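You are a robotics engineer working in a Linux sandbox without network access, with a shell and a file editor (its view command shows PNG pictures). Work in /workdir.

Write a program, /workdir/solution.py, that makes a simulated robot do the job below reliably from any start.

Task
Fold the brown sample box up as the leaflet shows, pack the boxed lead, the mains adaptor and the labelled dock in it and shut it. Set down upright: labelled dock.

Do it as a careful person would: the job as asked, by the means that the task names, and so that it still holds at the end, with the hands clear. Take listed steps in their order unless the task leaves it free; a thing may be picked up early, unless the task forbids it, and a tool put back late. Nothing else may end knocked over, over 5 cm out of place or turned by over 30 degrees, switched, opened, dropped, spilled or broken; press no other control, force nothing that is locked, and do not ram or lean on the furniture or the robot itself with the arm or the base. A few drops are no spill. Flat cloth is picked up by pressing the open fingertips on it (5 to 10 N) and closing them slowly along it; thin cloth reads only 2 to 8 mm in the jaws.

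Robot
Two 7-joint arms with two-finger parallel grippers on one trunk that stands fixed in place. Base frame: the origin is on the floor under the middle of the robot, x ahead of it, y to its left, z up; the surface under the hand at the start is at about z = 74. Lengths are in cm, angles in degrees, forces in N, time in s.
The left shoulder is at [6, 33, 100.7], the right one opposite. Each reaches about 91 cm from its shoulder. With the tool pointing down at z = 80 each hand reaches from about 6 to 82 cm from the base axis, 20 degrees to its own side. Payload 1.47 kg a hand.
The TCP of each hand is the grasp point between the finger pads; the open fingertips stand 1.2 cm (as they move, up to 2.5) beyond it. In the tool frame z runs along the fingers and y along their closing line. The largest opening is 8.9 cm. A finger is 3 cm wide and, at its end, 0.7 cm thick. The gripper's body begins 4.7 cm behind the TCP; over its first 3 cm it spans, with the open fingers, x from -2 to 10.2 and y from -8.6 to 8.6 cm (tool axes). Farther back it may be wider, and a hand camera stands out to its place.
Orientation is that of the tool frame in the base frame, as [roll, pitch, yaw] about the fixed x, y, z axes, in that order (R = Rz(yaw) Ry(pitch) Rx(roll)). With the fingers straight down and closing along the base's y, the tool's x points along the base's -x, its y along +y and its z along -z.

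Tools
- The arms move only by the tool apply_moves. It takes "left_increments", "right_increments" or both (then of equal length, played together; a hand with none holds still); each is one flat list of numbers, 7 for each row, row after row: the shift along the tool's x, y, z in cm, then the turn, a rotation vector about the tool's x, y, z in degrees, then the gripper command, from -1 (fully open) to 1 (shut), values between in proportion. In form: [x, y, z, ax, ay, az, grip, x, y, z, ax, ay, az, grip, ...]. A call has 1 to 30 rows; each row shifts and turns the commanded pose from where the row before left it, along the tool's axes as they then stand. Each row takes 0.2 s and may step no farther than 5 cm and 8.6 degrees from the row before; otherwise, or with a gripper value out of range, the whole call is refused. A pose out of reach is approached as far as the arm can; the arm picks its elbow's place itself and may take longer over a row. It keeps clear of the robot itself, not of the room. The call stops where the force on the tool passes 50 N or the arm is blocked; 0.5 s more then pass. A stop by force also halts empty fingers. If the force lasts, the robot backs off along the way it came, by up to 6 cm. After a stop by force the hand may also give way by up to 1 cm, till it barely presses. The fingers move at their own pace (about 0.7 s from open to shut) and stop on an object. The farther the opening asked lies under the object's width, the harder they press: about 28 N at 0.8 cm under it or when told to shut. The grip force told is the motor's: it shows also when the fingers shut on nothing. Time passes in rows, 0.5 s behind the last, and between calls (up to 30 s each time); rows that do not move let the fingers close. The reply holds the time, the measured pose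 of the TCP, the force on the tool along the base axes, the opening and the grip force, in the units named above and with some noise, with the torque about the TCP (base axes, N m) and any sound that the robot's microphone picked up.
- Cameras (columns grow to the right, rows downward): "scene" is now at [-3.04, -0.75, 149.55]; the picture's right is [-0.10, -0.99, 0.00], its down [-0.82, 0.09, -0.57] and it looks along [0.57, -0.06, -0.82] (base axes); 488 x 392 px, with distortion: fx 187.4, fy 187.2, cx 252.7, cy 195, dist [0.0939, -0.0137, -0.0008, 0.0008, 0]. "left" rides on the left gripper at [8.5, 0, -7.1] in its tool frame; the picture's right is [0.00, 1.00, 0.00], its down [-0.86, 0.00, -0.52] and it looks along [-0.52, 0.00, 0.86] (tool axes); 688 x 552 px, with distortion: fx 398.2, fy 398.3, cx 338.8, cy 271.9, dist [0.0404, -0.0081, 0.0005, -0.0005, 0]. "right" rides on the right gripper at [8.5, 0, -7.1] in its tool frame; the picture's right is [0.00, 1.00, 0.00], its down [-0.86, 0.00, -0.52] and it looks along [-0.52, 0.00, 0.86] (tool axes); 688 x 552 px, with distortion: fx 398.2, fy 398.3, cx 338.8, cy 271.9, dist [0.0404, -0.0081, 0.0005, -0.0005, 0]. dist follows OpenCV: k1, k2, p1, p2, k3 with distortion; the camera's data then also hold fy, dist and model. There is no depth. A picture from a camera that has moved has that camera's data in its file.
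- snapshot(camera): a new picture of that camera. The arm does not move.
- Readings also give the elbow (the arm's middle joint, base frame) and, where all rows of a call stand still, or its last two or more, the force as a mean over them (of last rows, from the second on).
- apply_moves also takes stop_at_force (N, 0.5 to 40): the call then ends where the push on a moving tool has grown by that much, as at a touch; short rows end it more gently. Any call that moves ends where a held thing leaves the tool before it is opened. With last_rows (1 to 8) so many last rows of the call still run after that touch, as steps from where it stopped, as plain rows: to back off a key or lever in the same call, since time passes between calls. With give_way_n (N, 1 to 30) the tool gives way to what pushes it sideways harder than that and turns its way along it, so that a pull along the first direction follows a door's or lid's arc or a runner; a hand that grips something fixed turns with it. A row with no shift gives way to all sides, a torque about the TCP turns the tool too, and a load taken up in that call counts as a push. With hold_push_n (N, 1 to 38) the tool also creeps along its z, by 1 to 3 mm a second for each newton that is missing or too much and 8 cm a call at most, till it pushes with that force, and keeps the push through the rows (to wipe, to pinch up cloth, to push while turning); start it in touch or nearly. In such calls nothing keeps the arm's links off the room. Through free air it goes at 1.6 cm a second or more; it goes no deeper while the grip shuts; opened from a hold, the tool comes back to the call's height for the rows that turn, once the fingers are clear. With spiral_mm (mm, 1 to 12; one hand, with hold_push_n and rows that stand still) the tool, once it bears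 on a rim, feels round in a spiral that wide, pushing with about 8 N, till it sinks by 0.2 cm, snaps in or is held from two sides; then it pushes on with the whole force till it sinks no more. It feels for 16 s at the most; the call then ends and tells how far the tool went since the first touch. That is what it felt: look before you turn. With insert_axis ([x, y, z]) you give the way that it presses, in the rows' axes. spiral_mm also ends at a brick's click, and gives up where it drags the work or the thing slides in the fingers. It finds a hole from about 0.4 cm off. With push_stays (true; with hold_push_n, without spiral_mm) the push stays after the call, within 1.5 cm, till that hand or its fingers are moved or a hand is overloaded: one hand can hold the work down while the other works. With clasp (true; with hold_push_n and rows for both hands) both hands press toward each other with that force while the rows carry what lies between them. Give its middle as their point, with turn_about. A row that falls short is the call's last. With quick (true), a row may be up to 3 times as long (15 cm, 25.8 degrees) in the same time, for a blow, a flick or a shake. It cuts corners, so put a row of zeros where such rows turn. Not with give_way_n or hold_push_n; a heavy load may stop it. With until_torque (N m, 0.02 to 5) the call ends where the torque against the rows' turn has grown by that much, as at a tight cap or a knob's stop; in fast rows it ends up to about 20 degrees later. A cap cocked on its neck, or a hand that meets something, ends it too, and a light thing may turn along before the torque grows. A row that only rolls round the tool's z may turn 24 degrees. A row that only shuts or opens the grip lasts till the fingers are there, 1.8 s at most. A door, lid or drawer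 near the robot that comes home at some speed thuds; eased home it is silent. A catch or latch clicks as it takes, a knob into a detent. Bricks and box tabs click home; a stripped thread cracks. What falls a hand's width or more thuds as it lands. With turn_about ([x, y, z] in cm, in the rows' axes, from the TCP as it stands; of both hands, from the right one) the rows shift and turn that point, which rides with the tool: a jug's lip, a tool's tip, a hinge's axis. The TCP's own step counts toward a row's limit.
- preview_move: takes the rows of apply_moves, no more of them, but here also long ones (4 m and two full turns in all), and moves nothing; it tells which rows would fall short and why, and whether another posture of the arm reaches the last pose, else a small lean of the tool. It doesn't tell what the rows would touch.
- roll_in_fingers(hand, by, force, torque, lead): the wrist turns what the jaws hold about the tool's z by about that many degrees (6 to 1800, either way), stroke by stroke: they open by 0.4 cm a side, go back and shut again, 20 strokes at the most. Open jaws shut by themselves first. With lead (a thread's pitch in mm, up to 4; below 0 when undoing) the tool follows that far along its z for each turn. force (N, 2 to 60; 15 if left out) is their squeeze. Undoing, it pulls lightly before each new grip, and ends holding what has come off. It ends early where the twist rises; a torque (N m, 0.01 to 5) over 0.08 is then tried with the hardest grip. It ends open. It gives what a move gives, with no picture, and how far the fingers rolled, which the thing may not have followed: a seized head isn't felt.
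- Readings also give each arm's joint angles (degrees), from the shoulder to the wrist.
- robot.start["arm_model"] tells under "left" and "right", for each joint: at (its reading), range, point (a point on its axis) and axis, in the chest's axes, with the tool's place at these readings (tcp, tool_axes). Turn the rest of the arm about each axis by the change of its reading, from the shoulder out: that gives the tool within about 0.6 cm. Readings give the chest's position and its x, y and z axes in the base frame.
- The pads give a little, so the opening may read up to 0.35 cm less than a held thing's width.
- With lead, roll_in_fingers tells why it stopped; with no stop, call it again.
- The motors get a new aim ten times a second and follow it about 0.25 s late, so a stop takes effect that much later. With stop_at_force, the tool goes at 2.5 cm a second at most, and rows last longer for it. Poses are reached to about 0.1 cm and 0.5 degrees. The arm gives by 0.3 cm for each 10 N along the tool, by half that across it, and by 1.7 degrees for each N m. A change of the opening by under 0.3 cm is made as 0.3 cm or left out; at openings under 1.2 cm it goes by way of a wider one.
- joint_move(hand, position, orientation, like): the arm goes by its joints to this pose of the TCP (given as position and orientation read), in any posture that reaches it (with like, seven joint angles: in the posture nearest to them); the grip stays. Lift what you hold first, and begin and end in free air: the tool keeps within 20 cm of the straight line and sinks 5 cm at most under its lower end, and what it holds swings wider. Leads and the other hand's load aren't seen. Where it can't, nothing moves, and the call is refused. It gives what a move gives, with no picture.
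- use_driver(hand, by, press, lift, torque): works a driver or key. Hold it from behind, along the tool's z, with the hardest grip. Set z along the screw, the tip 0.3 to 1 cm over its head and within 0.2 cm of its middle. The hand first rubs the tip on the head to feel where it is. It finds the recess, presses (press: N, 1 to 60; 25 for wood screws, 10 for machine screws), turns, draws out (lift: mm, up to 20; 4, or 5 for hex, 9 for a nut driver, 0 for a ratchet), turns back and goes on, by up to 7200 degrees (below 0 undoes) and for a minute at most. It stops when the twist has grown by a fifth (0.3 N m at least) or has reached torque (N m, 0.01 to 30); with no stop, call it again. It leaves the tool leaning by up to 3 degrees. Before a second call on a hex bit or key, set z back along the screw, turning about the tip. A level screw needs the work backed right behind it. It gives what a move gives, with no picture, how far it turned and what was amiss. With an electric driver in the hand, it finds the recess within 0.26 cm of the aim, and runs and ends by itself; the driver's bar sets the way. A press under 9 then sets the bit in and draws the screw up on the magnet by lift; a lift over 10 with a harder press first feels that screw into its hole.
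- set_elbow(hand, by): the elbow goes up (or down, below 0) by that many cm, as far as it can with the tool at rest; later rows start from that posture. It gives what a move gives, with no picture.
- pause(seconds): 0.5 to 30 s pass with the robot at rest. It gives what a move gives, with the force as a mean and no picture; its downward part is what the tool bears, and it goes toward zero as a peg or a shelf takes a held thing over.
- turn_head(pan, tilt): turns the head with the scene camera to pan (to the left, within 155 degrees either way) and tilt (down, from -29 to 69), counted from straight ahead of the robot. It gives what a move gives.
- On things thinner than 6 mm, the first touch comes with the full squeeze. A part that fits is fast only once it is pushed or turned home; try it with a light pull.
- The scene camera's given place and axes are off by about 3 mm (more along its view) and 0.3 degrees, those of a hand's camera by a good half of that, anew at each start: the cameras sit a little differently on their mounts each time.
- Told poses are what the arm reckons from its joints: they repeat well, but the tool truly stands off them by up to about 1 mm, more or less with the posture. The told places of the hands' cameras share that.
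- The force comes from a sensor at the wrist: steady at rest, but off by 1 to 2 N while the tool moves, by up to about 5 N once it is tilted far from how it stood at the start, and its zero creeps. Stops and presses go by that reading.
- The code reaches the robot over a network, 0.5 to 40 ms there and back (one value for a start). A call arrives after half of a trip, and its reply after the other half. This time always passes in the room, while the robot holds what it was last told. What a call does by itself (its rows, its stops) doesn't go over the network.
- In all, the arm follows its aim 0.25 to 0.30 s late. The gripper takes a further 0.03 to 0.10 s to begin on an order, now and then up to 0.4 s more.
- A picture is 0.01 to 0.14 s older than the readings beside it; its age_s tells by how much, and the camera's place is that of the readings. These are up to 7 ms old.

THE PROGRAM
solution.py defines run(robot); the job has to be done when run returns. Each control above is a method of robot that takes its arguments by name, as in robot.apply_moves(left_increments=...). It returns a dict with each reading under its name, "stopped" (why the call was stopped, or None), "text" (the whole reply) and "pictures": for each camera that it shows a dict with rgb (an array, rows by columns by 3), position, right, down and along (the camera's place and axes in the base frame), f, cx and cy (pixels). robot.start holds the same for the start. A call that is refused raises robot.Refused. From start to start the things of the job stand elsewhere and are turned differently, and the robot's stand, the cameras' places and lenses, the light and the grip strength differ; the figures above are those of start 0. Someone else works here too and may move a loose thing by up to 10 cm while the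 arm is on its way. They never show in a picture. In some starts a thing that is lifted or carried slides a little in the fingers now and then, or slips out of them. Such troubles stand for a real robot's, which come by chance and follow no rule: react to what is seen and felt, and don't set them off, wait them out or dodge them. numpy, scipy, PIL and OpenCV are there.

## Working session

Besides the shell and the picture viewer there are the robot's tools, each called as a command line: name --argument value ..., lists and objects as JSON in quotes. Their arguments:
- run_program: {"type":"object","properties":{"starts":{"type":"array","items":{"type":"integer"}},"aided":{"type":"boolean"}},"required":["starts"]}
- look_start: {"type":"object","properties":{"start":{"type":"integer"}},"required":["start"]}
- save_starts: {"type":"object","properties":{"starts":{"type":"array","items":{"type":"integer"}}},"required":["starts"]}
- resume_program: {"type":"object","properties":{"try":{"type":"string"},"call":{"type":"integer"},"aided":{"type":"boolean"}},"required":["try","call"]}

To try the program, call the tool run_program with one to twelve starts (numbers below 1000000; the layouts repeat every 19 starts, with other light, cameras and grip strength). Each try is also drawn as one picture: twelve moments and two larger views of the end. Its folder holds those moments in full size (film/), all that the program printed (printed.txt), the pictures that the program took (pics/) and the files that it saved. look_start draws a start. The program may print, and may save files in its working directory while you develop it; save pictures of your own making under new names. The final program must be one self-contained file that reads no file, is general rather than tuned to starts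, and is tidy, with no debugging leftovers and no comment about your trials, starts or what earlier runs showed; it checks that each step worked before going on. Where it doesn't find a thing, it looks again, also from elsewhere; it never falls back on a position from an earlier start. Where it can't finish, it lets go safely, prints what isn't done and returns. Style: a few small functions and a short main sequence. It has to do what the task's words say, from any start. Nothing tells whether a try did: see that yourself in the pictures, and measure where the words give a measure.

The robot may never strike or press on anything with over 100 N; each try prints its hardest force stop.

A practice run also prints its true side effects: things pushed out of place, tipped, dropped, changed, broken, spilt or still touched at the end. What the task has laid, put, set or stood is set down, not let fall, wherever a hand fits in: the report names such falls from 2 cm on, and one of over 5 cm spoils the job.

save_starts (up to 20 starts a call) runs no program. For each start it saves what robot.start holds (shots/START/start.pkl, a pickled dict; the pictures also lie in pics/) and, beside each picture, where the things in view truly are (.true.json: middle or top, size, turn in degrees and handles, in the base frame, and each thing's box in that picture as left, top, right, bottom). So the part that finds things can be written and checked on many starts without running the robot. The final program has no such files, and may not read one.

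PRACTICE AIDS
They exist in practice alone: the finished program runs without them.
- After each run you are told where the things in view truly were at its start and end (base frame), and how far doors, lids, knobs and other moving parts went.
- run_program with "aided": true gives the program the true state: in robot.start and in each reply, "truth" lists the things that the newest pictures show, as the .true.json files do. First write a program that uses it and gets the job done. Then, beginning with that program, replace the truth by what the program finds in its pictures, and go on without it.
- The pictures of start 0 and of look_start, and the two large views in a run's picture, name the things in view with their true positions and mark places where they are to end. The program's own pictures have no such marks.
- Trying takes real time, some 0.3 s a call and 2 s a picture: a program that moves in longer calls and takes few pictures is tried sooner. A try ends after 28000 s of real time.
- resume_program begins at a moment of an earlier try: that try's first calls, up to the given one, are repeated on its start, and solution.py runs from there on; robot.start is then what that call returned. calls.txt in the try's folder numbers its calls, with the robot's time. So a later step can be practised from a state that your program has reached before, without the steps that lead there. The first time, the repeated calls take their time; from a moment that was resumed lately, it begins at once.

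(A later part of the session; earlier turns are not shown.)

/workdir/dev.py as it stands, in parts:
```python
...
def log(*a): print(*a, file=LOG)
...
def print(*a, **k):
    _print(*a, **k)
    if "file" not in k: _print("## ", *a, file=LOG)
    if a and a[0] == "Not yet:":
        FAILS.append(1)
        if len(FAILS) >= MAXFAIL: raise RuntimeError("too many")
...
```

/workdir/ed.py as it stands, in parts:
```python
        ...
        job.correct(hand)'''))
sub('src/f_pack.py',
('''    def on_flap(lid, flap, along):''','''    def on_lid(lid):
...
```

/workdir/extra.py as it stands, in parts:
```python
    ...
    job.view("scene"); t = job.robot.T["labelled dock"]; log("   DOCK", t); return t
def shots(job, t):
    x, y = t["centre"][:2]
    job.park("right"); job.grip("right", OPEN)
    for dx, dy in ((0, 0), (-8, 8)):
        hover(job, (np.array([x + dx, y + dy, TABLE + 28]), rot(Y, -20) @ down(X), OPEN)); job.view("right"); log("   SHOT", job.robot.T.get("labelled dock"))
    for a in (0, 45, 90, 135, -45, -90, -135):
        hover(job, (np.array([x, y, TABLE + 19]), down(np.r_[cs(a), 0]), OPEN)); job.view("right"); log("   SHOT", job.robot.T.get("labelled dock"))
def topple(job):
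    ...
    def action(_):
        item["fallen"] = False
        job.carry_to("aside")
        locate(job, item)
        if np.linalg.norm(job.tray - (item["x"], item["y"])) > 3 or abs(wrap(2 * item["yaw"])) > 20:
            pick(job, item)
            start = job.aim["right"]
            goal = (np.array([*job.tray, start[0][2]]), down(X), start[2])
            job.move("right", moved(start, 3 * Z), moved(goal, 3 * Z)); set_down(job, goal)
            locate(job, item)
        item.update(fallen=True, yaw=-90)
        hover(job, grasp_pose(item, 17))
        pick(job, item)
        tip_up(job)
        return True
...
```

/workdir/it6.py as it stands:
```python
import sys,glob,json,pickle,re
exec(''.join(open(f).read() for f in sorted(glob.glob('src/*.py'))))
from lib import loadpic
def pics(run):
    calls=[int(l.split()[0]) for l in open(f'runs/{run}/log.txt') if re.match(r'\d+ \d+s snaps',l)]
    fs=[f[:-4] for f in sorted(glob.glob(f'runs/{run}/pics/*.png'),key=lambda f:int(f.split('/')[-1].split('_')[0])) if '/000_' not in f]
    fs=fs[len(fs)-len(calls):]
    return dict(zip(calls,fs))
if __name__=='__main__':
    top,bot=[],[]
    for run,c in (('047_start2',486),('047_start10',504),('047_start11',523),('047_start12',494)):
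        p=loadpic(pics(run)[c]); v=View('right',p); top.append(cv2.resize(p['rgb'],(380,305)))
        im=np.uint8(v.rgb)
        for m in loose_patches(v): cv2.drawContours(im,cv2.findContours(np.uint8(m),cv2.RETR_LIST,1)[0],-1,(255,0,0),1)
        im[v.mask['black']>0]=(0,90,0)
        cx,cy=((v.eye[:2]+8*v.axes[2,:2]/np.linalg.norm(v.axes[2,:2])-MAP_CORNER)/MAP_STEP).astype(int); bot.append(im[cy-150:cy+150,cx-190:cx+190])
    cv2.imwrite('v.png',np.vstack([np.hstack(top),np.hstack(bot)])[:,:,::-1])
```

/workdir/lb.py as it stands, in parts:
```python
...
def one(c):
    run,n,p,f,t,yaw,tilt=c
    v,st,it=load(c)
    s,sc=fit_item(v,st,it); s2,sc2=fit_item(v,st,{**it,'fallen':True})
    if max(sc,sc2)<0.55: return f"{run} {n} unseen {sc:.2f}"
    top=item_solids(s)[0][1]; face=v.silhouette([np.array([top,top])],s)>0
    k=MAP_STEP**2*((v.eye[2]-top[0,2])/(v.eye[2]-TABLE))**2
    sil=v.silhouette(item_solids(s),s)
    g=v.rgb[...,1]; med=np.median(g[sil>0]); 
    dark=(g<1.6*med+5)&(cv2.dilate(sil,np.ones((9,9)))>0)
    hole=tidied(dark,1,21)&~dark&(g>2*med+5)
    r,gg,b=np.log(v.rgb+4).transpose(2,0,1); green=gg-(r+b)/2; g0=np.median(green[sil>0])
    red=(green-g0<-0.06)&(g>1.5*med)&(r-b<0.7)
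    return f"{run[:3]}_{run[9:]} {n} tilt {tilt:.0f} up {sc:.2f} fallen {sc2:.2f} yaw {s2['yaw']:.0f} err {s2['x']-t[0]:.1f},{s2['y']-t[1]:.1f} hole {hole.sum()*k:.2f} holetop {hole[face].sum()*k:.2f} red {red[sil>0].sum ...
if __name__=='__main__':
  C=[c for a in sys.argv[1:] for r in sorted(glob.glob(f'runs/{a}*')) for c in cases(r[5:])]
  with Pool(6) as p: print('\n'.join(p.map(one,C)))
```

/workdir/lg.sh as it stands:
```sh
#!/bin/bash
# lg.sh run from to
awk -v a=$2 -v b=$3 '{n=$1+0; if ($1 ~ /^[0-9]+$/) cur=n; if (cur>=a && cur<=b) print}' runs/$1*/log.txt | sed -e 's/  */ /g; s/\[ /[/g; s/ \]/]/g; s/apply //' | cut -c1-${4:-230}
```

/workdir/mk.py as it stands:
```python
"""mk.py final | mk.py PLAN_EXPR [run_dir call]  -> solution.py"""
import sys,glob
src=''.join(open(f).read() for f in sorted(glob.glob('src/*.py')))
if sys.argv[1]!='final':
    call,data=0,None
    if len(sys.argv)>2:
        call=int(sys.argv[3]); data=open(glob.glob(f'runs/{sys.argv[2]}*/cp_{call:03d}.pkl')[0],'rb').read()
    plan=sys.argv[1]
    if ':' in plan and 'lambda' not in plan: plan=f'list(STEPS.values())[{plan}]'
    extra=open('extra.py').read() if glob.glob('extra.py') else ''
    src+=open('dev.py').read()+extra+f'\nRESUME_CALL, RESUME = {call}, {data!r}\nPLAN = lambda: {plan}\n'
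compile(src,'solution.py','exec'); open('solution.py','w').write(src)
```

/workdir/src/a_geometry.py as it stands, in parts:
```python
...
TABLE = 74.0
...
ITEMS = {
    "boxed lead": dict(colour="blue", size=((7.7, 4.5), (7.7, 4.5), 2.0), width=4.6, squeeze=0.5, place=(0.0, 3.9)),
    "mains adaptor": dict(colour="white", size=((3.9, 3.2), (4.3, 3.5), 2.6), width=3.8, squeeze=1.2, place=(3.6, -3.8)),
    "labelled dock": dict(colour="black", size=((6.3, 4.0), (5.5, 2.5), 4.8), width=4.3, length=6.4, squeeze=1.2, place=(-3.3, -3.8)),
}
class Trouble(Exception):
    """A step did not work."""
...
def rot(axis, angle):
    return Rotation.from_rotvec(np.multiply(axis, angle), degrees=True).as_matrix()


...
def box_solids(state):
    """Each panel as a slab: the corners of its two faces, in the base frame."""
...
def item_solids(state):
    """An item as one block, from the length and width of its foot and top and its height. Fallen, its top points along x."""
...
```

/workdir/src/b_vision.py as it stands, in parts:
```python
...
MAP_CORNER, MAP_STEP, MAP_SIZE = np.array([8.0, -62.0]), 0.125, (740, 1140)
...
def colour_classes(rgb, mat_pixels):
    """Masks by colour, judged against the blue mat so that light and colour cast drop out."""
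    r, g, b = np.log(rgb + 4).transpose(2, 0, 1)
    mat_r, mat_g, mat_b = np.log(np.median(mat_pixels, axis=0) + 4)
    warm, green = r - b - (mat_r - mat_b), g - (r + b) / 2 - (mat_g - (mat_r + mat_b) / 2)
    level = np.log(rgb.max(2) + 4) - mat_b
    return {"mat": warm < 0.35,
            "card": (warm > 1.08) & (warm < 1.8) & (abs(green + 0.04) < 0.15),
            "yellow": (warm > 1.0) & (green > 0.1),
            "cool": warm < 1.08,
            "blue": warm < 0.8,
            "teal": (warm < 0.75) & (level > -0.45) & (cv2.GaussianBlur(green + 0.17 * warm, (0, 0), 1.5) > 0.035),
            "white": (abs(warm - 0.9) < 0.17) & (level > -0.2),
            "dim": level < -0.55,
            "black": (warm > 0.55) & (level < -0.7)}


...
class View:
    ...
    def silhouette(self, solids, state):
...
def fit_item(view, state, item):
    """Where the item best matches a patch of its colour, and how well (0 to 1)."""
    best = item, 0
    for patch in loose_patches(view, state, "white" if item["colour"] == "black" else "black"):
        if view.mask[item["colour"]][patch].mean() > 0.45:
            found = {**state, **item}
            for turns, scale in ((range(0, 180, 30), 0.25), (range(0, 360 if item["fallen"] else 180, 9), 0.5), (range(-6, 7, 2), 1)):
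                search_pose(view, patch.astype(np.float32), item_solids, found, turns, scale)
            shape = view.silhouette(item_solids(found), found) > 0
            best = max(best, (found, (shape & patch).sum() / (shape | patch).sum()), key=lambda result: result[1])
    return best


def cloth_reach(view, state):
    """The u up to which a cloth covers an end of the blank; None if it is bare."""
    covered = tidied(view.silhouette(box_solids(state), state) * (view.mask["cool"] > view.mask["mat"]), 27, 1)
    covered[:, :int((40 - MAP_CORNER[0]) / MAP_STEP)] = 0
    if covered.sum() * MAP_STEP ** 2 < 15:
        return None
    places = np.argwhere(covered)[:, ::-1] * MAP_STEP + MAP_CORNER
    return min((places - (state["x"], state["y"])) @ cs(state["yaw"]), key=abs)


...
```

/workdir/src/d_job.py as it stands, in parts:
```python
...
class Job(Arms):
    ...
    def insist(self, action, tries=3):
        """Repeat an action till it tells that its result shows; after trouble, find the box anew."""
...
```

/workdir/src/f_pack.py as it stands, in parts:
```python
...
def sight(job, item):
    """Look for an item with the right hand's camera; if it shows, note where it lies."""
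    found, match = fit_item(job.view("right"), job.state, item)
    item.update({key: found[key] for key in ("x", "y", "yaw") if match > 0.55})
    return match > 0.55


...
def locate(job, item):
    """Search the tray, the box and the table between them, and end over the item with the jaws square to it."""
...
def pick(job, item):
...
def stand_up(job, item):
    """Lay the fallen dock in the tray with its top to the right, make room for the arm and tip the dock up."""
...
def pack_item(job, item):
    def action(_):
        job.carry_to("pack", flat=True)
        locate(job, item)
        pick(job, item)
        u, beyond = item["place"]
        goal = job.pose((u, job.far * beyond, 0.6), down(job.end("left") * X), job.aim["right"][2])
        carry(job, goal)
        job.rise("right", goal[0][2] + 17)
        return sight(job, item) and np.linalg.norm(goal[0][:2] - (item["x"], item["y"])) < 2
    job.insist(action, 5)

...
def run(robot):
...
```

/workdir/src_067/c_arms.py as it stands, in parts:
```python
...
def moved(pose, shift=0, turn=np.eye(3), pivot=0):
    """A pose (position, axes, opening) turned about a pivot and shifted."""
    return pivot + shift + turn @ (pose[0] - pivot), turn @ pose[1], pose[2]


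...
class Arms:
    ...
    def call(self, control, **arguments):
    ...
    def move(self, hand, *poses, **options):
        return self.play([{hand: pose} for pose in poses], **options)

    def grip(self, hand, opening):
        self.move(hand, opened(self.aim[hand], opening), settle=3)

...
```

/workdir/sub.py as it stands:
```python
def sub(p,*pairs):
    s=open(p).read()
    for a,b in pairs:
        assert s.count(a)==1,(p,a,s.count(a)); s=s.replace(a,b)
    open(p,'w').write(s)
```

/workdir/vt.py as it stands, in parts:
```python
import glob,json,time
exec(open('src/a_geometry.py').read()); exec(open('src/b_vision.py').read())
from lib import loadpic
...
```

View /workdir/v.png

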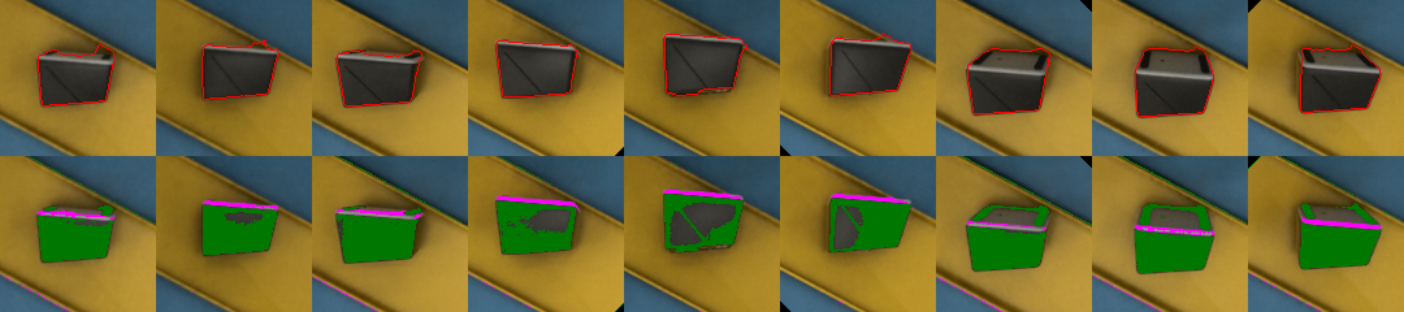

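```bash
cd /workdir; python3 - <<'E'
from sub import sub
sub('src/b_vision.py',
('''            "dim": level''','''            "red": (green < -0.21) & (level > -0.6),
            "dim": level'''),
('''        if view.mask[item["colour"]][patch].mean() > 0.45:''','''        if view.mask[item["colour"]][patch].mean() > (0.25 if item["fallen"] else 0.45):'''),
('''def cloth_reach(''','''def shows_label(view, state):
    """Whether the red print of the label, which is on the dock's top, faces the camera."""
    return view.mask["red"][view.silhouette(item_solids(state), state) > 0].sum() * MAP_STEP ** 2 > 0.07


def cloth_reach('''))
sub('src/f_pack.py',
('''    """Look for an item with the right hand's camera; if it shows, note where it lies."""
    found, match = fit_item(job.view("right"), job.state, item)
    item.update({key: found[key] for key in ("x", "y", "yaw") if match > 0.55})
''','''    """Look for an item with the right hand's camera; if it shows, note where and how it lies."""
    view = job.view("right")
    found, match = fit_item(view, job.state, {**item, "fallen": False})
    if item["colour"] == "black" and not (match and shows_label(view, found)):
        found, match = fit_item(view, job.state, {**item, "fallen": True})
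    item.update({key: found[key] for key in ("x", "y", "yaw", "fallen") if match > 0.55})
'''))
s=open('lb.py').read()
i,j=s.index("    top=item_solids"),s.index("if __name__=='__main__':\n  C=")
s=s[:i]+'''    red=v.mask["red"][v.silhouette(item_solids(s), s) > 0].sum() * MAP_STEP ** 2 if sc else -1
    return f"{run[:3]}_{run[9:]} {n} tilt {tilt:.0f} up {sc:.2f} fallen {sc2:.2f} yaw {s2['yaw']:.0f} red {red:.2f}"
'''+s[j:]
open('lb.py','w').write(s)
E
python3 lb.py 047 048 055 059 064 070 > lb.txt; grep -c . lb.txt; grep -v "tilt 0" lb.txt; grep "tilt 0" lb.txt | sort -k12 -n | head -12; grep "tilt 0" lb.txt | sort -k12 -n | tail -2
```

```text
221
047_start10 508 unseen 0.00
047_start10 519 unseen 0.00
047_start10 522 unseen 0.00
047_start10 530 unseen 0.00
047_start10 541 unseen 0.00
047_start10 544 unseen 0.00
047_start10 547 unseen 0.49
047_start10 552 unseen 0.00
047_start10 563 unseen 0.00
047_start10 566 unseen 0.00
047_start10 569 unseen 0.50
047_start10 574 unseen 0.00
047_start10 585 unseen 0.00
047_start10 588 unseen 0.00
047_start10 591 unseen 0.53
047_start11 527 unseen 0.00
047_start11 533 unseen 0.00
047_start11 536 unseen 0.00
047_start11 539 unseen 0.00
047_start11 544 unseen 0.00
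047_start11 550 unseen 0.00
047_start11 553 unseen 0.00
047_start11 556 unseen 0.00
047_start11 561 unseen 0.00
047_start11 567 unseen 0.00
047_start11 570 unseen 0.00
047_start11 573 unseen 0.00
047_start11 578 unseen 0.00
047_start11 584 unseen 0.00
047_start11 587 unseen 0.00
047_start11 590 unseen 0.00
047_start12 498 unseen 0.00
047_start12 504 unseen 0.52
047_start12 510 unseen 0.00
047_start12 513 unseen 0.00
047_start12 518 unseen 0.00
047_start12 524 unseen 0.54
047_start12 530 unseen 0.00
047_start12 533 unseen 0.00
047_start12 538 unseen 0.00
047_start12 544 unseen 0.52
047_start12 550 unseen 0.00
047_start12 553 unseen 0.00
047_start12 558 unseen 0.00
047_start12 570 unseen 0.00
047_start12 573 unseen 0.00
047_start2 490 unseen 0.00
047_start2 505 unseen 0.00
047_start2 508 unseen 0.00
047_start2 513 unseen 0.00
047_start2 518 unseen 0.00
047_start2 521 unseen 0.00
047_start2 524 unseen 0.00
047_start2 529 unseen 0.00
047_start2 534 unseen 0.00
047_start2 537 unseen 0.00
047_start2 540 unseen 0.00
047_start2 545 unseen 0.00
047_start2 550 unseen 0.00
047_start2 553 unseen 0.00
047_start2 556 unseen 0.00
055_start11 539 unseen 0.00
055_start11 550 unseen 0.00
055_start11 554 unseen 0.00
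055_start11 558 unseen 0.00
055_start11 565 unseen 0.00
055_start11 587 unseen 0.00
055_start11 609 unseen 0.00
064_start105 538 unseen 0.00
070_98 511 tilt 99 up 0.79 fallen 0.86 yaw 90 red 0.00
070_98 513 tilt 99 up 0.90 fallen 0.85 yaw 94 red 0.00
070_98 515 tilt 99 up 0.75 fallen 0.86 yaw 92 red 0.00
070_98 517 tilt 99 up 0.87 fallen 0.88 yaw 96 red 0.00
070_98 519 tilt 99 up 0.00 fallen 0.85 yaw 96 red -1.00
070_98 521 tilt 99 up 0.89 fallen 0.87 yaw 94 red 0.00
070_98 523 tilt 99 up 0.80 fallen 0.93 yaw 92 red 0.00
070_98 525 tilt 99 up 0.82 fallen 0.92 yaw 88 red 0.00
070_98 527 tilt 99 up 0.82 fallen 0.90 yaw 96 red 0.00
047_10 491 tilt 0 up 0.92 fallen 0.77 yaw 13 red 0.00
047_10 511 tilt 0 up 0.72 fallen 0.65 yaw 2 red 0.00
047_10 525 tilt 0 up 0.60 fallen 0.54 yaw 22 red 0.00
047_10 533 tilt 0 up 0.71 fallen 0.64 yaw 11 red 0.00
047_10 555 tilt 0 up 0.74 fallen 0.66 yaw 2 red 0.00
047_10 577 tilt 0 up 0.73 fallen 0.65 yaw 5 red 0.00
047_11 508 tilt 0 up 0.94 fallen 0.78 yaw 12 red 0.00
047_11 530 tilt 0 up 0.74 fallen 0.69 yaw -34 red 0.00
047_11 547 tilt 0 up 0.72 fallen 0.66 yaw -34 red 0.00
047_11 581 tilt 0 up 0.72 fallen 0.66 yaw -37 red 0.00
047_12 479 tilt 0 up 0.90 fallen 0.76 yaw -18 red 0.00
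047_12 501 tilt 0 up 0.72 fallen 0.67 yaw -33 red 0.00
064_105 554 tilt 0 up 0.90 fallen 0.67 yaw 16 red 0.14
055_11 534 tilt 0 up 0.80 fallen 0.65 yaw 168 red 0.17
```

```bash
cd /workdir; python3 - <<'E'
s=open('lb.py').read()
i,j=s.index("    red=v.mask"),s.index("if __name__=='__main__':\n  C=")
s=s[:i]+'''    if not sc: s=s2
    r, g, b = np.log(v.rgb[v.silhouette(item_solids(s), s) > 0] + 4).T
    red=(r+b)/2-g; red-=np.median(red); lit=g>np.median(g)+0.35
    return f"{run[:3]}_{run[9:]} {n} tilt {tilt:.0f} up {sc:.2f} fallen {sc2:.2f} yaw {s2['yaw']:.0f} red "+" ".join(f"{np.sum((red>t)&lit)*MAP_STEP**2:.2f}" for t in (0.03,0.04,0.05,0.06))
'''+s[j:]
open('lb.py','w').write(s)
E
python3 lb.py 047 048 055 059 064 070 > lb.txt; grep "tilt [1-9]" lb.txt; echo; grep "tilt 0" lb.txt | sort -k14 -n | head -10; grep "tilt 0" lb.txt | sort -k14 -n | tail -2
```

```text
070_98 511 tilt 99 up 0.79 fallen 0.86 yaw 90 red 0.00 0.00 0.00 0.00
070_98 513 tilt 99 up 0.90 fallen 0.85 yaw 94 red 0.00 0.00 0.00 0.00
070_98 515 tilt 99 up 0.75 fallen 0.86 yaw 92 red 0.02 0.00 0.00 0.00
070_98 517 tilt 99 up 0.87 fallen 0.88 yaw 96 red 0.00 0.00 0.00 0.00
070_98 519 tilt 99 up 0.00 fallen 0.85 yaw 96 red 0.00 0.00 0.00 0.00
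070_98 521 tilt 99 up 0.89 fallen 0.87 yaw 94 red 0.00 0.00 0.00 0.00
070_98 523 tilt 99 up 0.80 fallen 0.93 yaw 92 red 0.19 0.00 0.00 0.00
070_98 525 tilt 99 up 0.82 fallen 0.92 yaw 88 red 0.06 0.00 0.00 0.00
070_98 527 tilt 99 up 0.82 fallen 0.90 yaw 96 red 0.27 0.02 0.00 0.00

047_10 525 tilt 0 up 0.60 fallen 0.54 yaw 22 red 0.09 0.00 0.00 0.00
064_106 502 tilt 0 up 0.91 fallen 0.75 yaw 5 red 0.34 0.22 0.16 0.12
055_5 495 tilt 0 up 0.91 fallen 0.69 yaw 167 red 0.58 0.41 0.30 0.16
047_10 577 tilt 0 up 0.73 fallen 0.65 yaw 5 red 0.66 0.50 0.34 0.19
047_10 533 tilt 0 up 0.71 fallen 0.64 yaw 11 red 0.64 0.55 0.36 0.23
059_26 413 tilt 0 up 0.87 fallen 0.72 yaw -121 red 0.69 0.59 0.36 0.28
064_109 433 tilt 0 up 0.92 fallen 0.69 yaw -142 red 0.77 0.55 0.36 0.23
047_7 479 tilt 0 up 0.86 fallen 0.69 yaw -117 red 0.69 0.55 0.38 0.30
055_10 515 tilt 0 up 0.87 fallen 0.69 yaw 176 red 0.64 0.59 0.38 0.34
064_109 431 tilt 0 up 0.91 fallen 0.74 yaw -132 red 0.84 0.59 0.38 0.20
047_5 447 tilt 0 up 0.92 fallen 0.80 yaw -21 red 1.33 0.91 0.70 0.48
055_16 438 tilt 0 up 0.95 fallen 0.80 yaw -14 red 1.58 1.03 0.77 0.53
```

```bash
cd /workdir; python3 - <<'E'
from sub import sub
sub('src/b_vision.py',
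('''            "red": (green < -0.21) & (level > -0.6),
''',''),
('''    return view.mask["red"][view.silhouette(item_solids(state), state) > 0].sum() * MAP_STEP ** 2 > 0.07
''','''    r, g, b = np.log(view.rgb[view.silhouette(item_solids(state), state) > 0] + 4).T
    redness = (r + b) / 2 - g
    return np.sum((redness > np.median(redness) + 0.05) & (g > np.median(g) + 0.35)) * MAP_STEP ** 2 > 0.06
'''))
sub('src/f_pack.py',
('''        locate(job, item)
        pick(job, item)
        u, beyond''','''        locate(job, item)
        if item["fallen"]:
            stand_up(job, item)
            return False
        pick(job, item)
        u, beyond'''),
('''        return sight(job, item) and np.linalg.norm(goal[0][:2] - (item["x"], item["y"])) < 2
    job.insist(action, 5)''','''        return sight(job, item) and not item["fallen"] and np.linalg.norm(goal[0][:2] - (item["x"], item["y"])) < 2
    job.insist(action, 9)'''))
s=open('extra.py').read().replace('    shots(job, t)\n','')
s+='''
MAXFAIL = 40
DROPS, _carry = [], carry
def carry(job, goal):
    if not DROPS:
        return _carry(job, goal)
    dx, dy, turn = DROPS.pop(0)
    start = job.aim["right"]
    corners = np.vstack([solid.reshape(-1, 3) for solid in box_solids(job.state)])
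    lift = (corners[corners[:, 1] < job.state["y"] + 12, 2].max() - TABLE + 1.5) * Z
    job.move("right", moved(start, lift), moved(goal, lift + (dx, dy, 0), rot(Z, turn), goal[0]), step=2, turn=6, settle=1, carrying=True)
    job.grip("right", 7)
    job.call("pause", seconds=1.5)
    job.view("scene")
    raise Trouble(f"TEST DROP {dx} {dy}")
def trial(name, *drops):
    def step(job):
        DROPS[:] = drops
        try: pack_item(job, {**ITEMS[name], "x": job.tray[0], "y": job.tray[1], "yaw": 0.0, "fallen": False})
        except Trouble as t: print("FAILED", name, drops, t)
        log("   END OF TRIAL", name, drops, job.robot.T[name])
    return step
'''
open('extra.py','w').write(s)
E
python3 mk.py '[topple, trial("labelled dock"), trial("labelled dock", (4, -18, -30)), trial("labelled dock", (6, -32, -50))]' 064_start98 427
```

```text
(no output)
```

resume_program --try "runs/064_start98" --call 427 --aided true

```text
start 98: the program ran to its end; ended at 1635 s after 357 calls; force stops 0; side effects: none; picture: runs/071_start98/film.png
truly, at the start (base frame, cm): brown sample box middle [47.6, 16.8, 74.1], turned -151.0 degrees; boxed lead middle [41.6, -42.3, 75.4], turned 121.0 degrees; brown sample box inside top [47.7, 16.6, 74.3], turned -151.0 degrees; mains adaptor middle [48.8, -38.3, 75.7], turned 116.0 degrees; labelled dock middle [56.3, -34.3, 76.8], turned 123.0 degrees; brown sample box back wall middle [53.3, 6.4, 74.1], turned to -0.0 degrees (shut 90.0, open 0.0); brown sample box right back ear middle [40.5, 0.0, 74.1], turned to 0.0 degrees (shut 90.0, open 0.0); brown sample box right side middle [35.0, 9.9, 74.1], turned to 0.0 degrees (shut 90.0, open 0.0); brown sample box lid middle [58.8, -3.4, 74.1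], turned to 0.0 degrees (shut 90.0, open 0.0); brown sample box right lid wing middle [47.5, -10.1, 74.1], turned to 0.0 degrees (shut 90.0, open 0.0); brown sample box front wall middle [41.8, 27.1, 74.1], turned to -0.0 degrees (shut 90.0, open 0.0); brown sample box right front ear middle [29.6, 19.7, 74.1], turned to -0.0 degrees (shut 90.0, open 0.0); brown sample box left back ear middle [65.5, 13.9, 74.1], turned to 0.0 degrees (shut 90.0, open 0.0); brown sample box left side middle [60.1, 23.7, 74.1], turned to 0.0 degrees (shut 90.0, open 0.0); brown sample box wall top middle [40.2, 30.2, 74.1], turned to -0.0 degrees (shut 90.0, open 0.0); brown sample box left lid wing middle [70.5, 2.6, 74.1], turned to 0.0 degrees (shut 90.0, open 0.0)
truly, at the end (base frame, cm): brown sample box middle [43.1, 20.8, 74.1], turned 180.0 degrees; boxed lead middle [46.9, 21.2, 75.3], turned -90.0 degrees; brown sample box inside top [43.1, 20.7, 74.3], turned 180.0 degrees; mains adaptor middle [39.1, 24.8, 75.6], turned -93.0 degrees; labelled dock middle [39.2, 17.6, 76.7], turned 179.0 degrees; brown sample box right back ear middle [34.8, 12.2, 77.3], turned to 83.8 degrees (shut 90.0, open 0.0); brown sample box wall top middle [43.1, 29.2, 80.5], turned to 86.9 degrees (shut 90.0, open 0.0); brown sample box right side middle [31.9, 20.9, 77.3], turned to 89.6 degrees (shut 90.0, open 0.0); brown sample box inner wall middle [43.1, 28.8, 77.4], turned to 92.4 degrees (shut 90.0, open 0.0); brown sample box front wall middle [43.1, 29.5, 77.3], turned to 89.6 degrees (shut 90.0, open 0.0); brown sample box left back ear middle [51.3, 12.2, 77.3], turned to 83.6 degrees (shut 90.0, open 0.0); brown sample box back wall middle [43.0, 9.0, 74.3], turned to 2.7 degrees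 (shut 90.0, open 0.0); brown sample box left side middle [54.2, 20.8, 77.3], turned to 89.6 degrees (shut 90.0, open 0.0); brown sample box right lid wing middle [32.3, -2.6, 77.0], turned to 89.4 degrees (shut 90.0, open 0.0); brown sample box lid middle [43.0, -2.3, 74.5], turned to -2.3 degrees (shut 90.0, open 0.0); brown sample box left lid wing middle [53.6, -2.7, 77.0], turned to 91.7 degrees (shut 90.0, open 0.0)
truly, parts that move: brown sample box back wall turns from 90 (shut) to 0 (open) degrees: -0 at the start, -0 to 26.6 on the way, 2.7 at the end; brown sample box right back ear turns from 90 (shut) to 0 (open) degrees: 0 at the start, 0 to 84 on the way, 83.8 at the end; brown sample box right side turns from 90 (shut) to 0 (open) degrees: 0 at the start, 0 to 89.7 on the way, 89.6 at the end; brown sample box lid turns from 90 (shut) to 0 (open) degrees: 0 at the start, -2.3 to 0 on the way, -2.3 at the end; brown sample box right lid wing turns from 90 (shut) to 0 (open) degrees: 0 at the start, 0 to 89.5 on the way, 89.4 at the end; brown sample box front wall turns from 90 (shut) to 0 (open) degrees: -0 at the start, -0 to 90 on the way, 89.6 at the end; brown sample box right front ear turns from 90 (shut) to 0 (open) degrees: -0 at the start, -0 to 89.6 on the way, 89.6 at the end; brown sample box left back ear turns from 90 (shut) to 0 (open) degrees: 0 at the start, 0 to 83.8 on the way, 83.6 at the end
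Not yet: the fingers missed it
Not yet: it does not stay as it should
Not yet: TEST DROP 4 -18
Not yet: TEST DROP 6 -32
Not yet: it does not stay as it should
DONE
t=1634 calls=784 (42.9,20.9,89.4) err(-0.2,0.1,-0.6) tilt 0/0 fr=89/90 to=89/87 in=90/92 ba=2/3 li=0/-2 fl=49/52 s+=91/90 w+=90/89 e++=86/90 e-+=85/84 s-=89/90 w-=92/92 e+-=86/90 e--=87/84
```

```bash
cd /workdir; ./lg.sh 071 508 790 200 | grep -E "ITEM|dock|##|STOP|TRIAL|BADFIT|ba=[0-9]+ |ba=[0-9]+}" | grep -v "^ FIT" | sed -e "s/'name': 'labelled dock', //; s/STOP stopped.*/STOP/" | cut -c1-170
```

```text
508 1107s snaps scene view<dev_view<dock_truth 
 DOCK {'centre': [49.7, -39.5, 76.3], 'size': [4.4, 6.6, 4.8], 'yaw': -82.0, 'tilt': 99, 'foot_top_z': [73.8, 78.9]}
 ITEM labelled dock score 0.80 (49.5,-39.8,6) ([49.7, -39.5, 76.3], -82.0, 99)
 ITEM labelled dock score 0.86 (49.5,-39.7,94) ([49.7, -39.5, 76.3], -82.0, 99)
 ITEM labelled dock score 0.88 (49.5,-40.1,-1) ([49.7, -39.5, 76.3], -82.0, 99)
 ITEM labelled dock score 0.85 (49.6,-39.6,98) ([49.7, -39.5, 76.3], -82.0, 99)
531 1150s rise<stand_up<pack_item r[49.5 -38.8 96.] F[-0.2 -0.5 -0.3] w6.4/27 {dock[49.6 -39.5 94.9 -83. 99.]} 
532 1155s joint swing<hover<stand_up r[49.7 -40.2 96.8] F[-0.2 -0.4 -0.1] w6.4/27 q[1 -5 -10 122 -1 62 81] e[8.6 -33.9 130.3] {dock[49.7 -39.5 95.7 88. 99.]} 
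533 1161s set_down<stand_up<pack_item r[49.7 -40.1 82.1] F[0. -0.4 -0.1] w6.3/27 {dock[49.7 -38.9 81. 88. 98.]} 
534 1163s set_down<stand_up<pack_item r[49.7 -40.2 78.7] F[-0.2 -0.2 -0.1] w6.3/26 {dock[49.7 -39. 77.6 88. 98.]} 
535 1166s set_down<stand_up<pack_item r[49.7 -40.2 77.5] F[-0.3 -0.4 0.7] w6.3/27 {dock[49.7 -38.9 76.4 89. 98.]} STOP
 ITEM labelled dock score 0.80 (49.3,-38.6,175) ([49.7, -38.9, 76.3], 89.0, 99)
 ITEM labelled dock score 0.90 (49.6,-39.1,-88) ([49.7, -38.9, 76.3], 89.0, 99)
 ITEM labelled dock score 0.85 (49.8,-38.8,171) ([49.7, -38.9, 76.3], 89.0, 99)
 ITEM labelled dock score 0.90 (49.7,-38.9,-92) ([49.7, -38.9, 76.3], 89.0, 99)
562 1221s tip_up<stand_up<pack_item r[49.7 -39.7 81.5] F[0.8 -3.4 -3.] w6.4/27 {dock[49.8 -40.5 80.4 -92. 29.]} 
563 1222s set_down<tip_up<stand_up r[49.7 -39.7 79.7] F[0.5 -3.4 -2.8] w6.4/27 {dock[49.7 -40.5 78.6 -92. 29.]} 
564 1225s set_down<tip_up<stand_up r[49.7 -39.7 78.6] F[0.8 -3.2 -1.9] w6.4/26 {dock[49.8 -40.5 77.5 -92. 29.]} STOP
565 1227s grip<set_down<tip_up r[49.7 -39.7 78.6] F[0.7 -3.2 -2.2] w7.8/0 {dock[49.8 -39.8 76.8 -95. 0.]} 
## Not yet: it does not stay as it should
 ITEM labelled dock score 0.85 (49.7,-40.1,165) ([49.8, -39.8, 76.8], -95.0, 0)
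 ITEM labelled dock score 0.84 (49.8,-39.9,168) ([49.8, -39.8, 76.8], -95.0, 0)
590 1272s pick<pack_item<step r[49.9 -39.9 77.2] F[-0.3 -0.4 0.8] w6.4/0 STOP
591 1274s grip<pick<pack_item r[50. -39.9 77.5] F[-0.9 -1.4 4.8] w4.4/27 {dock[49.5 -39.8 76.8 -102. 0.]} 
592 1281s carry<carry<pack_item r[42.3 0.3 94.] F[-0.4 -0.4 -0.3] w4.4/27 {dock[42. -0.1 93.3 -31. 0.]} 
593 1284s carry<carry<pack_item r[39. 17.6 94.] F[-0.1 -0.6 -0.2] w4.4/27 {dock[39. 17.1 93.3 0. 0.]} 
595 1290s set_down<carry<carry r[39. 17.6 79.3] F[-0.4 -0.7 -0.3] w4.4/27 {dock[39. 17.1 78.7 0. 0.]} 
596 1291s set_down<carry<carry r[39. 17.6 78.3] F[-0.3 -0.8 -0.3] w4.4/28 {dock[39. 17.1 77.7 0. 0.]} 
597 1294s set_down<carry<carry r[39. 17.6 77.4] F[-0.2 -0.7 0.4] w4.4/27 {dock[39. 17.1 76.7 0. 0.]} STOP
 ITEM labelled dock score 0.68 (39.0,15.7,92) ([39.0, 17.1, 76.7], 0.0, 0)
 END OF TRIAL labelled dock () {'centre': [39.0, 17.1, 76.7], 'size': [4.4, 6.6, 4.8], 'yaw': 0.0, 'tilt': 0, 'foot_top_z': [74.3, 79.1]}
 ITEM labelled dock score 0.00 (49.8,-39.5,0) ([39.0, 17.1, 76.7], 0.0, 0)
 ITEM labelled dock score 0.00 (49.8,-39.5,0) ([39.0, 17.1, 76.7], 0.0, 0)
 ITEM labelled dock score 0.71 (38.0,17.1,93) ([39.0, 17.1, 76.7], 0.0, 0)
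 ITEM labelled dock score 0.68 (39.2,15.9,93) ([39.0, 17.1, 76.7], 0.0, 0)
 ITEM labelled dock score 0.72 (38.9,16.0,-92) ([39.0, 17.1, 76.7], 0.0, 0)
617 1328s carry<pack_item<step r[43.2 -0.4 93.9] F[-0.4 -0.6 -0.2] w4.4/28 {dock[43.8 0.6 93.6 -31. 0.]} 
618 1330s grip<carry<pack_item r[43.2 -0.4 93.9] F[-0.3 -0.5 0.2] w7.0/0 {ba=1 dock[43.5 0.8 76.8 -31. 0.]} 
## Not yet: TEST DROP 4 -18
 ITEM labelled dock score 0.00 (38.9,16.0,-92) ([43.5, 0.9, 76.8], -31.0, 0)
 ITEM labelled dock score 0.00 (38.9,16.0,-92) ([43.5, 0.9, 76.8], -31.0, 0)
 ITEM labelled dock score 0.60 (42.5,-1.0,62) ([43.5, 0.9, 76.8], -31.0, 0)
 ITEM labelled dock score 0.72 (42.8,0.1,-121) ([43.5, 0.9, 76.8], -31.0, 0)
664 1412s carry<carry<pack_item r[38.8 18.1 85.4] F[-0.4 -0.4 -0.4] w4.4/27 {dock[38.8 19. 85.2 -1. 0.]} 
666 1416s set_down<carry<carry r[38.8 18. 78.4] F[-0.4 -0.5 -0.2] w4.4/27 {dock[38.8 19. 78.2 -1. 0.]} 
667 1419s set_down<carry<carry r[38.8 18. 77.] F[-0.2 -0.6 0.6] w4.4/27 {dock[38.8 19. 76.7 -1. 0.]} STOP
 ITEM labelled dock score 0.88 (38.8,19.4,-95) ([38.8, 19.1, 76.7], -1.0, 0)
 END OF TRIAL labelled dock ((4, -18, -30),) {'centre': [38.8, 19.1, 76.7], 'size': [4.4, 6.6, 4.8], 'yaw': -1.0, 'tilt': 0, 'foot_top_z': [74.3, 79.1]}
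 ITEM labelled dock score 0.00 (50.2,-39.4,0) ([38.8, 19.1, 76.7], -1.0, 0)
 ITEM labelled dock score 0.00 (50.2,-39.4,0) ([38.8, 19.1, 76.7], -1.0, 0)
 ITEM labelled dock score 0.74 (38.3,19.4,103) ([38.8, 19.1, 76.7], -1.0, 0)
 ITEM labelled dock score 0.80 (39.0,19.3,-95) ([38.8, 19.1, 76.7], -1.0, 0)
684 1445s grip<pick<pack_item r[39. 19.3 77.] F[-0.4 -0.5 0.8] w4.4/27 {adaptor[39.1 24.9 75.6 -93. 0.] dock[39. 19. 76.7 -6. 0.]} 
685 1450s carry<pack_item<step r[44.8 -14. 85.3] F[-0.2 -0.7 -0.2] w4.4/27 {dock[44.6 -14.2 85.3 -51. 1.]} 
686 1452s grip<carry<pack_item r[44.8 -14. 85.3] F[-0.3 -0.6 0.] w7.0/0 {ba=2 fl=52 dock[38.1 -24.9 75.9 -16. 99.]} 
## Not yet: TEST DROP 6 -32
 ITEM labelled dock score 0.00 (39.0,19.3,-95) ([38.1, -24.9, 75.9], -16.0, 99)
 ITEM labelled dock score 0.00 (39.0,19.3,-95) ([38.1, -24.9, 75.9], -16.0, 99)
 ITEM labelled dock score 0.00 (39.0,19.3,-95) ([38.1, -24.9, 75.9], -16.0, 99)
 ITEM labelled dock score 0.00 (39.0,19.3,-95) ([38.1, -24.9, 75.9], -16.0, 99)
 ITEM labelled dock score 0.00 (39.0,19.3,-95) ([38.1, -24.9, 75.9], -16.0, 99)
 ITEM labelled dock score 0.00 (39.0,19.3,-95) ([38.1, -24.9, 75.9], -16.0, 99)
 ITEM labelled dock score 0.83 (37.8,-24.9,76) ([38.1, -24.9, 75.9], -16.0, 99)
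 ITEM labelled dock score 0.83 (38.0,-25.0,-19) ([38.1, -24.9, 75.9], -16.0, 99)
 ITEM labelled dock score 0.92 (37.6,-24.9,78) ([38.1, -24.9, 75.9], -16.0, 99)
 ITEM labelled dock score 0.87 (38.1,-25.0,-17) ([38.1, -24.9, 75.9], -16.0, 99)
715 1498s rise<stand_up<pack_item r[38.8 -25.2 96.] F[-0.4 -0.5 -0.3] w6.4/27 {dock[38. -24.9 94.5 -16. 99.]} 
716 1500s joint swing<hover<stand_up r[50.2 -40.1 96.8] F[-0.4 -0.6 0.1] w6.4/27 q[2 -4 -10 122 -1 62 82] e[9. -33.9 130.3] {dock[50.3 -39.3 95.3 -92. 99.]} 
717 1506s set_down<stand_up<pack_item r[50.2 -40.1 82.1] F[-0.5 -0.5 -0.2] w6.4/27 {dock[50.3 -39.3 80.6 -91. 99.]} 
718 1508s set_down<stand_up<pack_item r[50.3 -40.1 78.7] F[-0.4 -0.7 -0.2] w6.4/27 {dock[50.3 -39.3 77.2 -92. 99.]} 
719 1511s set_down<stand_up<pack_item r[50.2 -40.1 77.9] F[-0.2 -0.7 0.6] w6.4/27 {dock[50.3 -39.2 76.4 -91. 99.]} STOP
 ITEM labelled dock score 0.80 (50.0,-38.8,0) ([50.3, -39.2, 76.3], -89.0, 99)
 ITEM labelled dock score 0.91 (50.1,-39.2,-86) ([50.3, -39.2, 76.3], -89.0, 99)
 ITEM labelled dock score 0.84 (50.1,-39.0,4) ([50.3, -39.2, 76.3], -89.0, 99)
 ITEM labelled dock score 0.92 (50.1,-39.2,-91) ([50.3, -39.2, 76.3], -89.0, 99)
746 1563s tip_up<stand_up<pack_item r[50.1 -40. 81.5] F[0.9 -2.9 -2.4] w6.4/27 {dock[50.2 -40.8 80.3 89. 29.]} 
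747 1564s set_down<tip_up<stand_up r[50.1 -40. 79.7] F[0.5 -3.2 -2.4] w6.4/26 {dock[50.2 -40.7 78.6 89. 29.]} 
748 1567s set_down<tip_up<stand_up r[50.1 -40. 78.7] F[0.4 -3.3 -1.7] w6.4/27 {dock[50.2 -40.8 77.6 89. 29.]} STOP
749 1569s grip<set_down<tip_up r[50.1 -40. 78.7] F[0.4 -3.3 -2.] w7.8/0 {dock[50. -39.4 76.8 92. 0.]} 
## Not yet: it does not stay as it should
 ITEM labelled dock score 0.89 (49.7,-39.6,-3) ([50.0, -39.4, 76.8], 92.0, 0)
 ITEM labelled dock score 0.92 (49.9,-39.5,-1) ([50.0, -39.4, 76.8], 92.0, 0)
776 1623s carry<carry<pack_item r[41. 8.1 85.2] F[-0.3 -0.4 -0.2] w4.4/27 {dock[41. 8.1 84.6 164. 0.]} 
777 1624s carry<carry<pack_item r[39.2 17.6 85.1] F[-0.4 -0.7 0.1] w4.4/27 {dock[39.2 17.7 84.6 179. 0.]} 
779 1628s set_down<carry<carry r[39.2 17.6 78.2] F[-0.4 -0.4 0.] w4.4/27 {dock[39.2 17.6 77.6 179. 0.]} 
780 1631s set_down<carry<carry r[39.2 17.6 77.3] F[-0.4 -0.4 0.7] w4.4/27 {dock[39.2 17.6 76.7 179. 0.]} STOP
 ITEM labelled dock score 0.79 (39.2,16.5,87) ([39.2, 17.6, 76.7], 179.0, 0)
 END OF TRIAL labelled dock ((6, -32, -50),) {'centre': [39.2, 17.6, 76.7], 'size': [4.4, 6.6, 4.8], 'yaw': 179.0, 'tilt': 0, 'foot_top_z': [74.3, 79.1]}
## DONE
## t=1634 calls=784 (42.9,20.9,89.4) err(-0.2,0.1,-0.6) tilt 0/0 fr=89/90 to=89/87 in=90/92 ba=2/3 li=0/-2 fl=49/52 s+=91/90 w+=90/89 e++=86/90 e-+=85/84 s-=89/90 w-=92/9
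```

```bash
cd /workdir; sed -i 's/(item\["x"\], item\["y"\])) < 2$/(item["x"], item["y"])) < 3/' src/f_pack.py; grep -n '< 3$' src/f_pack.py; python3 mk.py '[trial("mains adaptor", (4, -27, -30)), trial("boxed lead", (-4, -20, -20)), trial("labelled dock", (4, -14, -20)), shut]' 064_start98 427
```

```text
119:        return sight(job, item) and not item["fallen"] and np.linalg.norm(goal[0][:2] - (item["x"], item["y"])) < 3
```

resume_program --try "runs/064_start98" --call 427 --aided true

```text
start 98: the program ran to its end; ended at 1300 s after 180 calls; force stops 0; side effects: pressed on wally+ with the arm or base; picture: runs/072_start98/film.png
truly, at the start (base frame, cm): brown sample box middle [47.6, 16.8, 74.1], turned -151.0 degrees; boxed lead middle [41.6, -42.3, 75.4], turned 121.0 degrees; brown sample box inside top [47.7, 16.6, 74.3], turned -151.0 degrees; mains adaptor middle [48.8, -38.3, 75.7], turned 116.0 degrees; labelled dock middle [56.3, -34.3, 76.8], turned 123.0 degrees; brown sample box back wall middle [53.3, 6.4, 74.1], turned to -0.0 degrees (shut 90.0, open 0.0); brown sample box right back ear middle [40.5, 0.0, 74.1], turned to 0.0 degrees (shut 90.0, open 0.0); brown sample box right side middle [35.0, 9.9, 74.1], turned to 0.0 degrees (shut 90.0, open 0.0); brown sample box lid middle [58.8, -3.4, 74.1], turned to 0.0 degrees (shut 90.0, open 0.0); brown sample box right lid wing middle [47.5, -10.1, 74.1], turned to 0.0 degrees (shut 90.0, open 0.0); brown sample box front wall middle [41.8, 27.1, 74.1], turned to -0.0 degrees (shut 90.0, open 0.0); brown sample box right front ear middle [29.6, 19.7, 74.1], turned to -0.0 degrees (shut 90.0, open 0.0); brown sample box left back ear middle [65.5, 13.9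, 74.1], turned to 0.0 degrees (shut 90.0, open 0.0); brown sample box left side middle [60.1, 23.7, 74.1], turned to 0.0 degrees (shut 90.0, open 0.0); brown sample box wall top middle [40.2, 30.2, 74.1], turned to -0.0 degrees (shut 90.0, open 0.0); brown sample box left lid wing middle [70.5, 2.6, 74.1], turned to 0.0 degrees (shut 90.0, open 0.0)
truly, at the end (base frame, cm): brown sample box middle [43.1, 21.2, 74.1], turned 179.0 degrees; boxed lead middle [46.3, 21.2, 75.3], turned -91.0 degrees; brown sample box inside top [43.1, 21.0, 74.3], turned 179.0 degrees; mains adaptor middle [38.8, 25.1, 75.6], turned -92.0 degrees; labelled dock middle [38.5, 18.9, 76.7], turned 178.0 degrees; yellow tray middle [48.8, -38.4, 74.6], turned 119.0 degrees; brown sample box lid flap middle [42.8, -11.6, 76.4], turned to 55.7 degrees (shut 90.0, open 0.0); brown sample box wall top middle [43.2, 29.5, 80.5], turned to 88.2 degrees (shut 90.0, open 0.0); brown sample box front wall middle [43.2, 29.9, 77.3], turned to 89.6 degrees (shut 90.0, open 0.0); brown sample box inner wall middle [43.2, 29.1, 77.4], turned to 91.1 degrees (shut 90.0, open 0.0); brown sample box left lid wing middle [53.5, -2.4, 76.6], turned to 91.7 degrees (shut 90.0, open 0.0); brown sample box lid middle [42.9, -2.0, 74.2], turned to -0.5 degrees (shut 90.0, open 0.0); polishing cloth middle [84.4, -47.8, 76.2], its own corners [[84.2, -45.5, 74.3], [74.8, -48.6, 74.1], [86.6, -44.5, 79.1], [95.9, -49.1, 74.1]], 19% lying open; brown sample box right lid wing middle [32.2, -2.2, 76.6], turned to 89.5 degrees (shut 90.0, open 0.0); brown sample box right side middle [31.9, 21.3, 77.3], turned to 89.7 degrees (shut 90.0, open 0.0)
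truly, parts that move: brown sample box back wall turns from 90 (shut) to 0 (open) degrees: -0 at the start, -0 to 26.6 on the way, 0.4 at the end; brown sample box right back ear turns from 90 (shut) to 0 (open) degrees: 0 at the start, 0 to 84 on the way, 83.9 at the end; brown sample box right side turns from 90 (shut) to 0 (open) degrees: 0 at the start, 0 to 89.7 on the way, 89.7 at the end; brown sample box lid turns from 90 (shut) to 0 (open) degrees: 0 at the start, -2.2 to 0 on the way, -0.5 at the end; brown sample box right lid wing turns from 90 (shut) to 0 (open) degrees: 0 at the start, 0 to 89.5 on the way, 89.5 at the end; brown sample box front wall turns from 90 (shut) to 0 (open) degrees: -0 at the start, -0 to 89.9 on the way, 89.6 at the end; brown sample box right front ear turns from 90 (shut) to 0 (open) degrees: -0 at the start, -0 to 89.6 on the way, 89.6 at the end; brown sample box left back ear turns from 90 (shut) to 0 (open) degrees: 0 at the start, 0 to 83.8 on the way, 83.6 at the end
Not yet: TEST DROP 4 -27
Not yet: stopped in row 10 (right hand): the held thing left the tool; the commanded pose is now the measured one
Not yet: TEST DROP 4 -14
Not yet: stopped in row 22 (right hand): the arm was blocked (forearm on something outside); the commanded pose is now the measured one
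Not yet: stopped in row 26 (right hand): the arm was blocked (forearm on something outside); the commanded pose is now the measured one
Not yet: stopped in row 26 (right hand): the arm was blocked (forearm on something outside); the commanded pose is now the measured one
Not yet: stopped in row 26 (right hand): the arm was blocked (forearm on something outside); the commanded pose is now the measured one
TROUBLE stopped in row 26 (right hand): the arm was blocked (forearm on something outside); the commanded pose is now the measured one
t=1300 calls=607 (42.4,21.0,88.8) err(-0.7,-0.2,-0.2) tilt 0/0 fr=87/90 to=90/88 in=90/91 ba=4/0 fl=57/56 s+=92/90 w+=92/90 e++=85/90 e-+=85/84 s-=86/90 w-=92/92 e+-=85/90 e--=86/84
```

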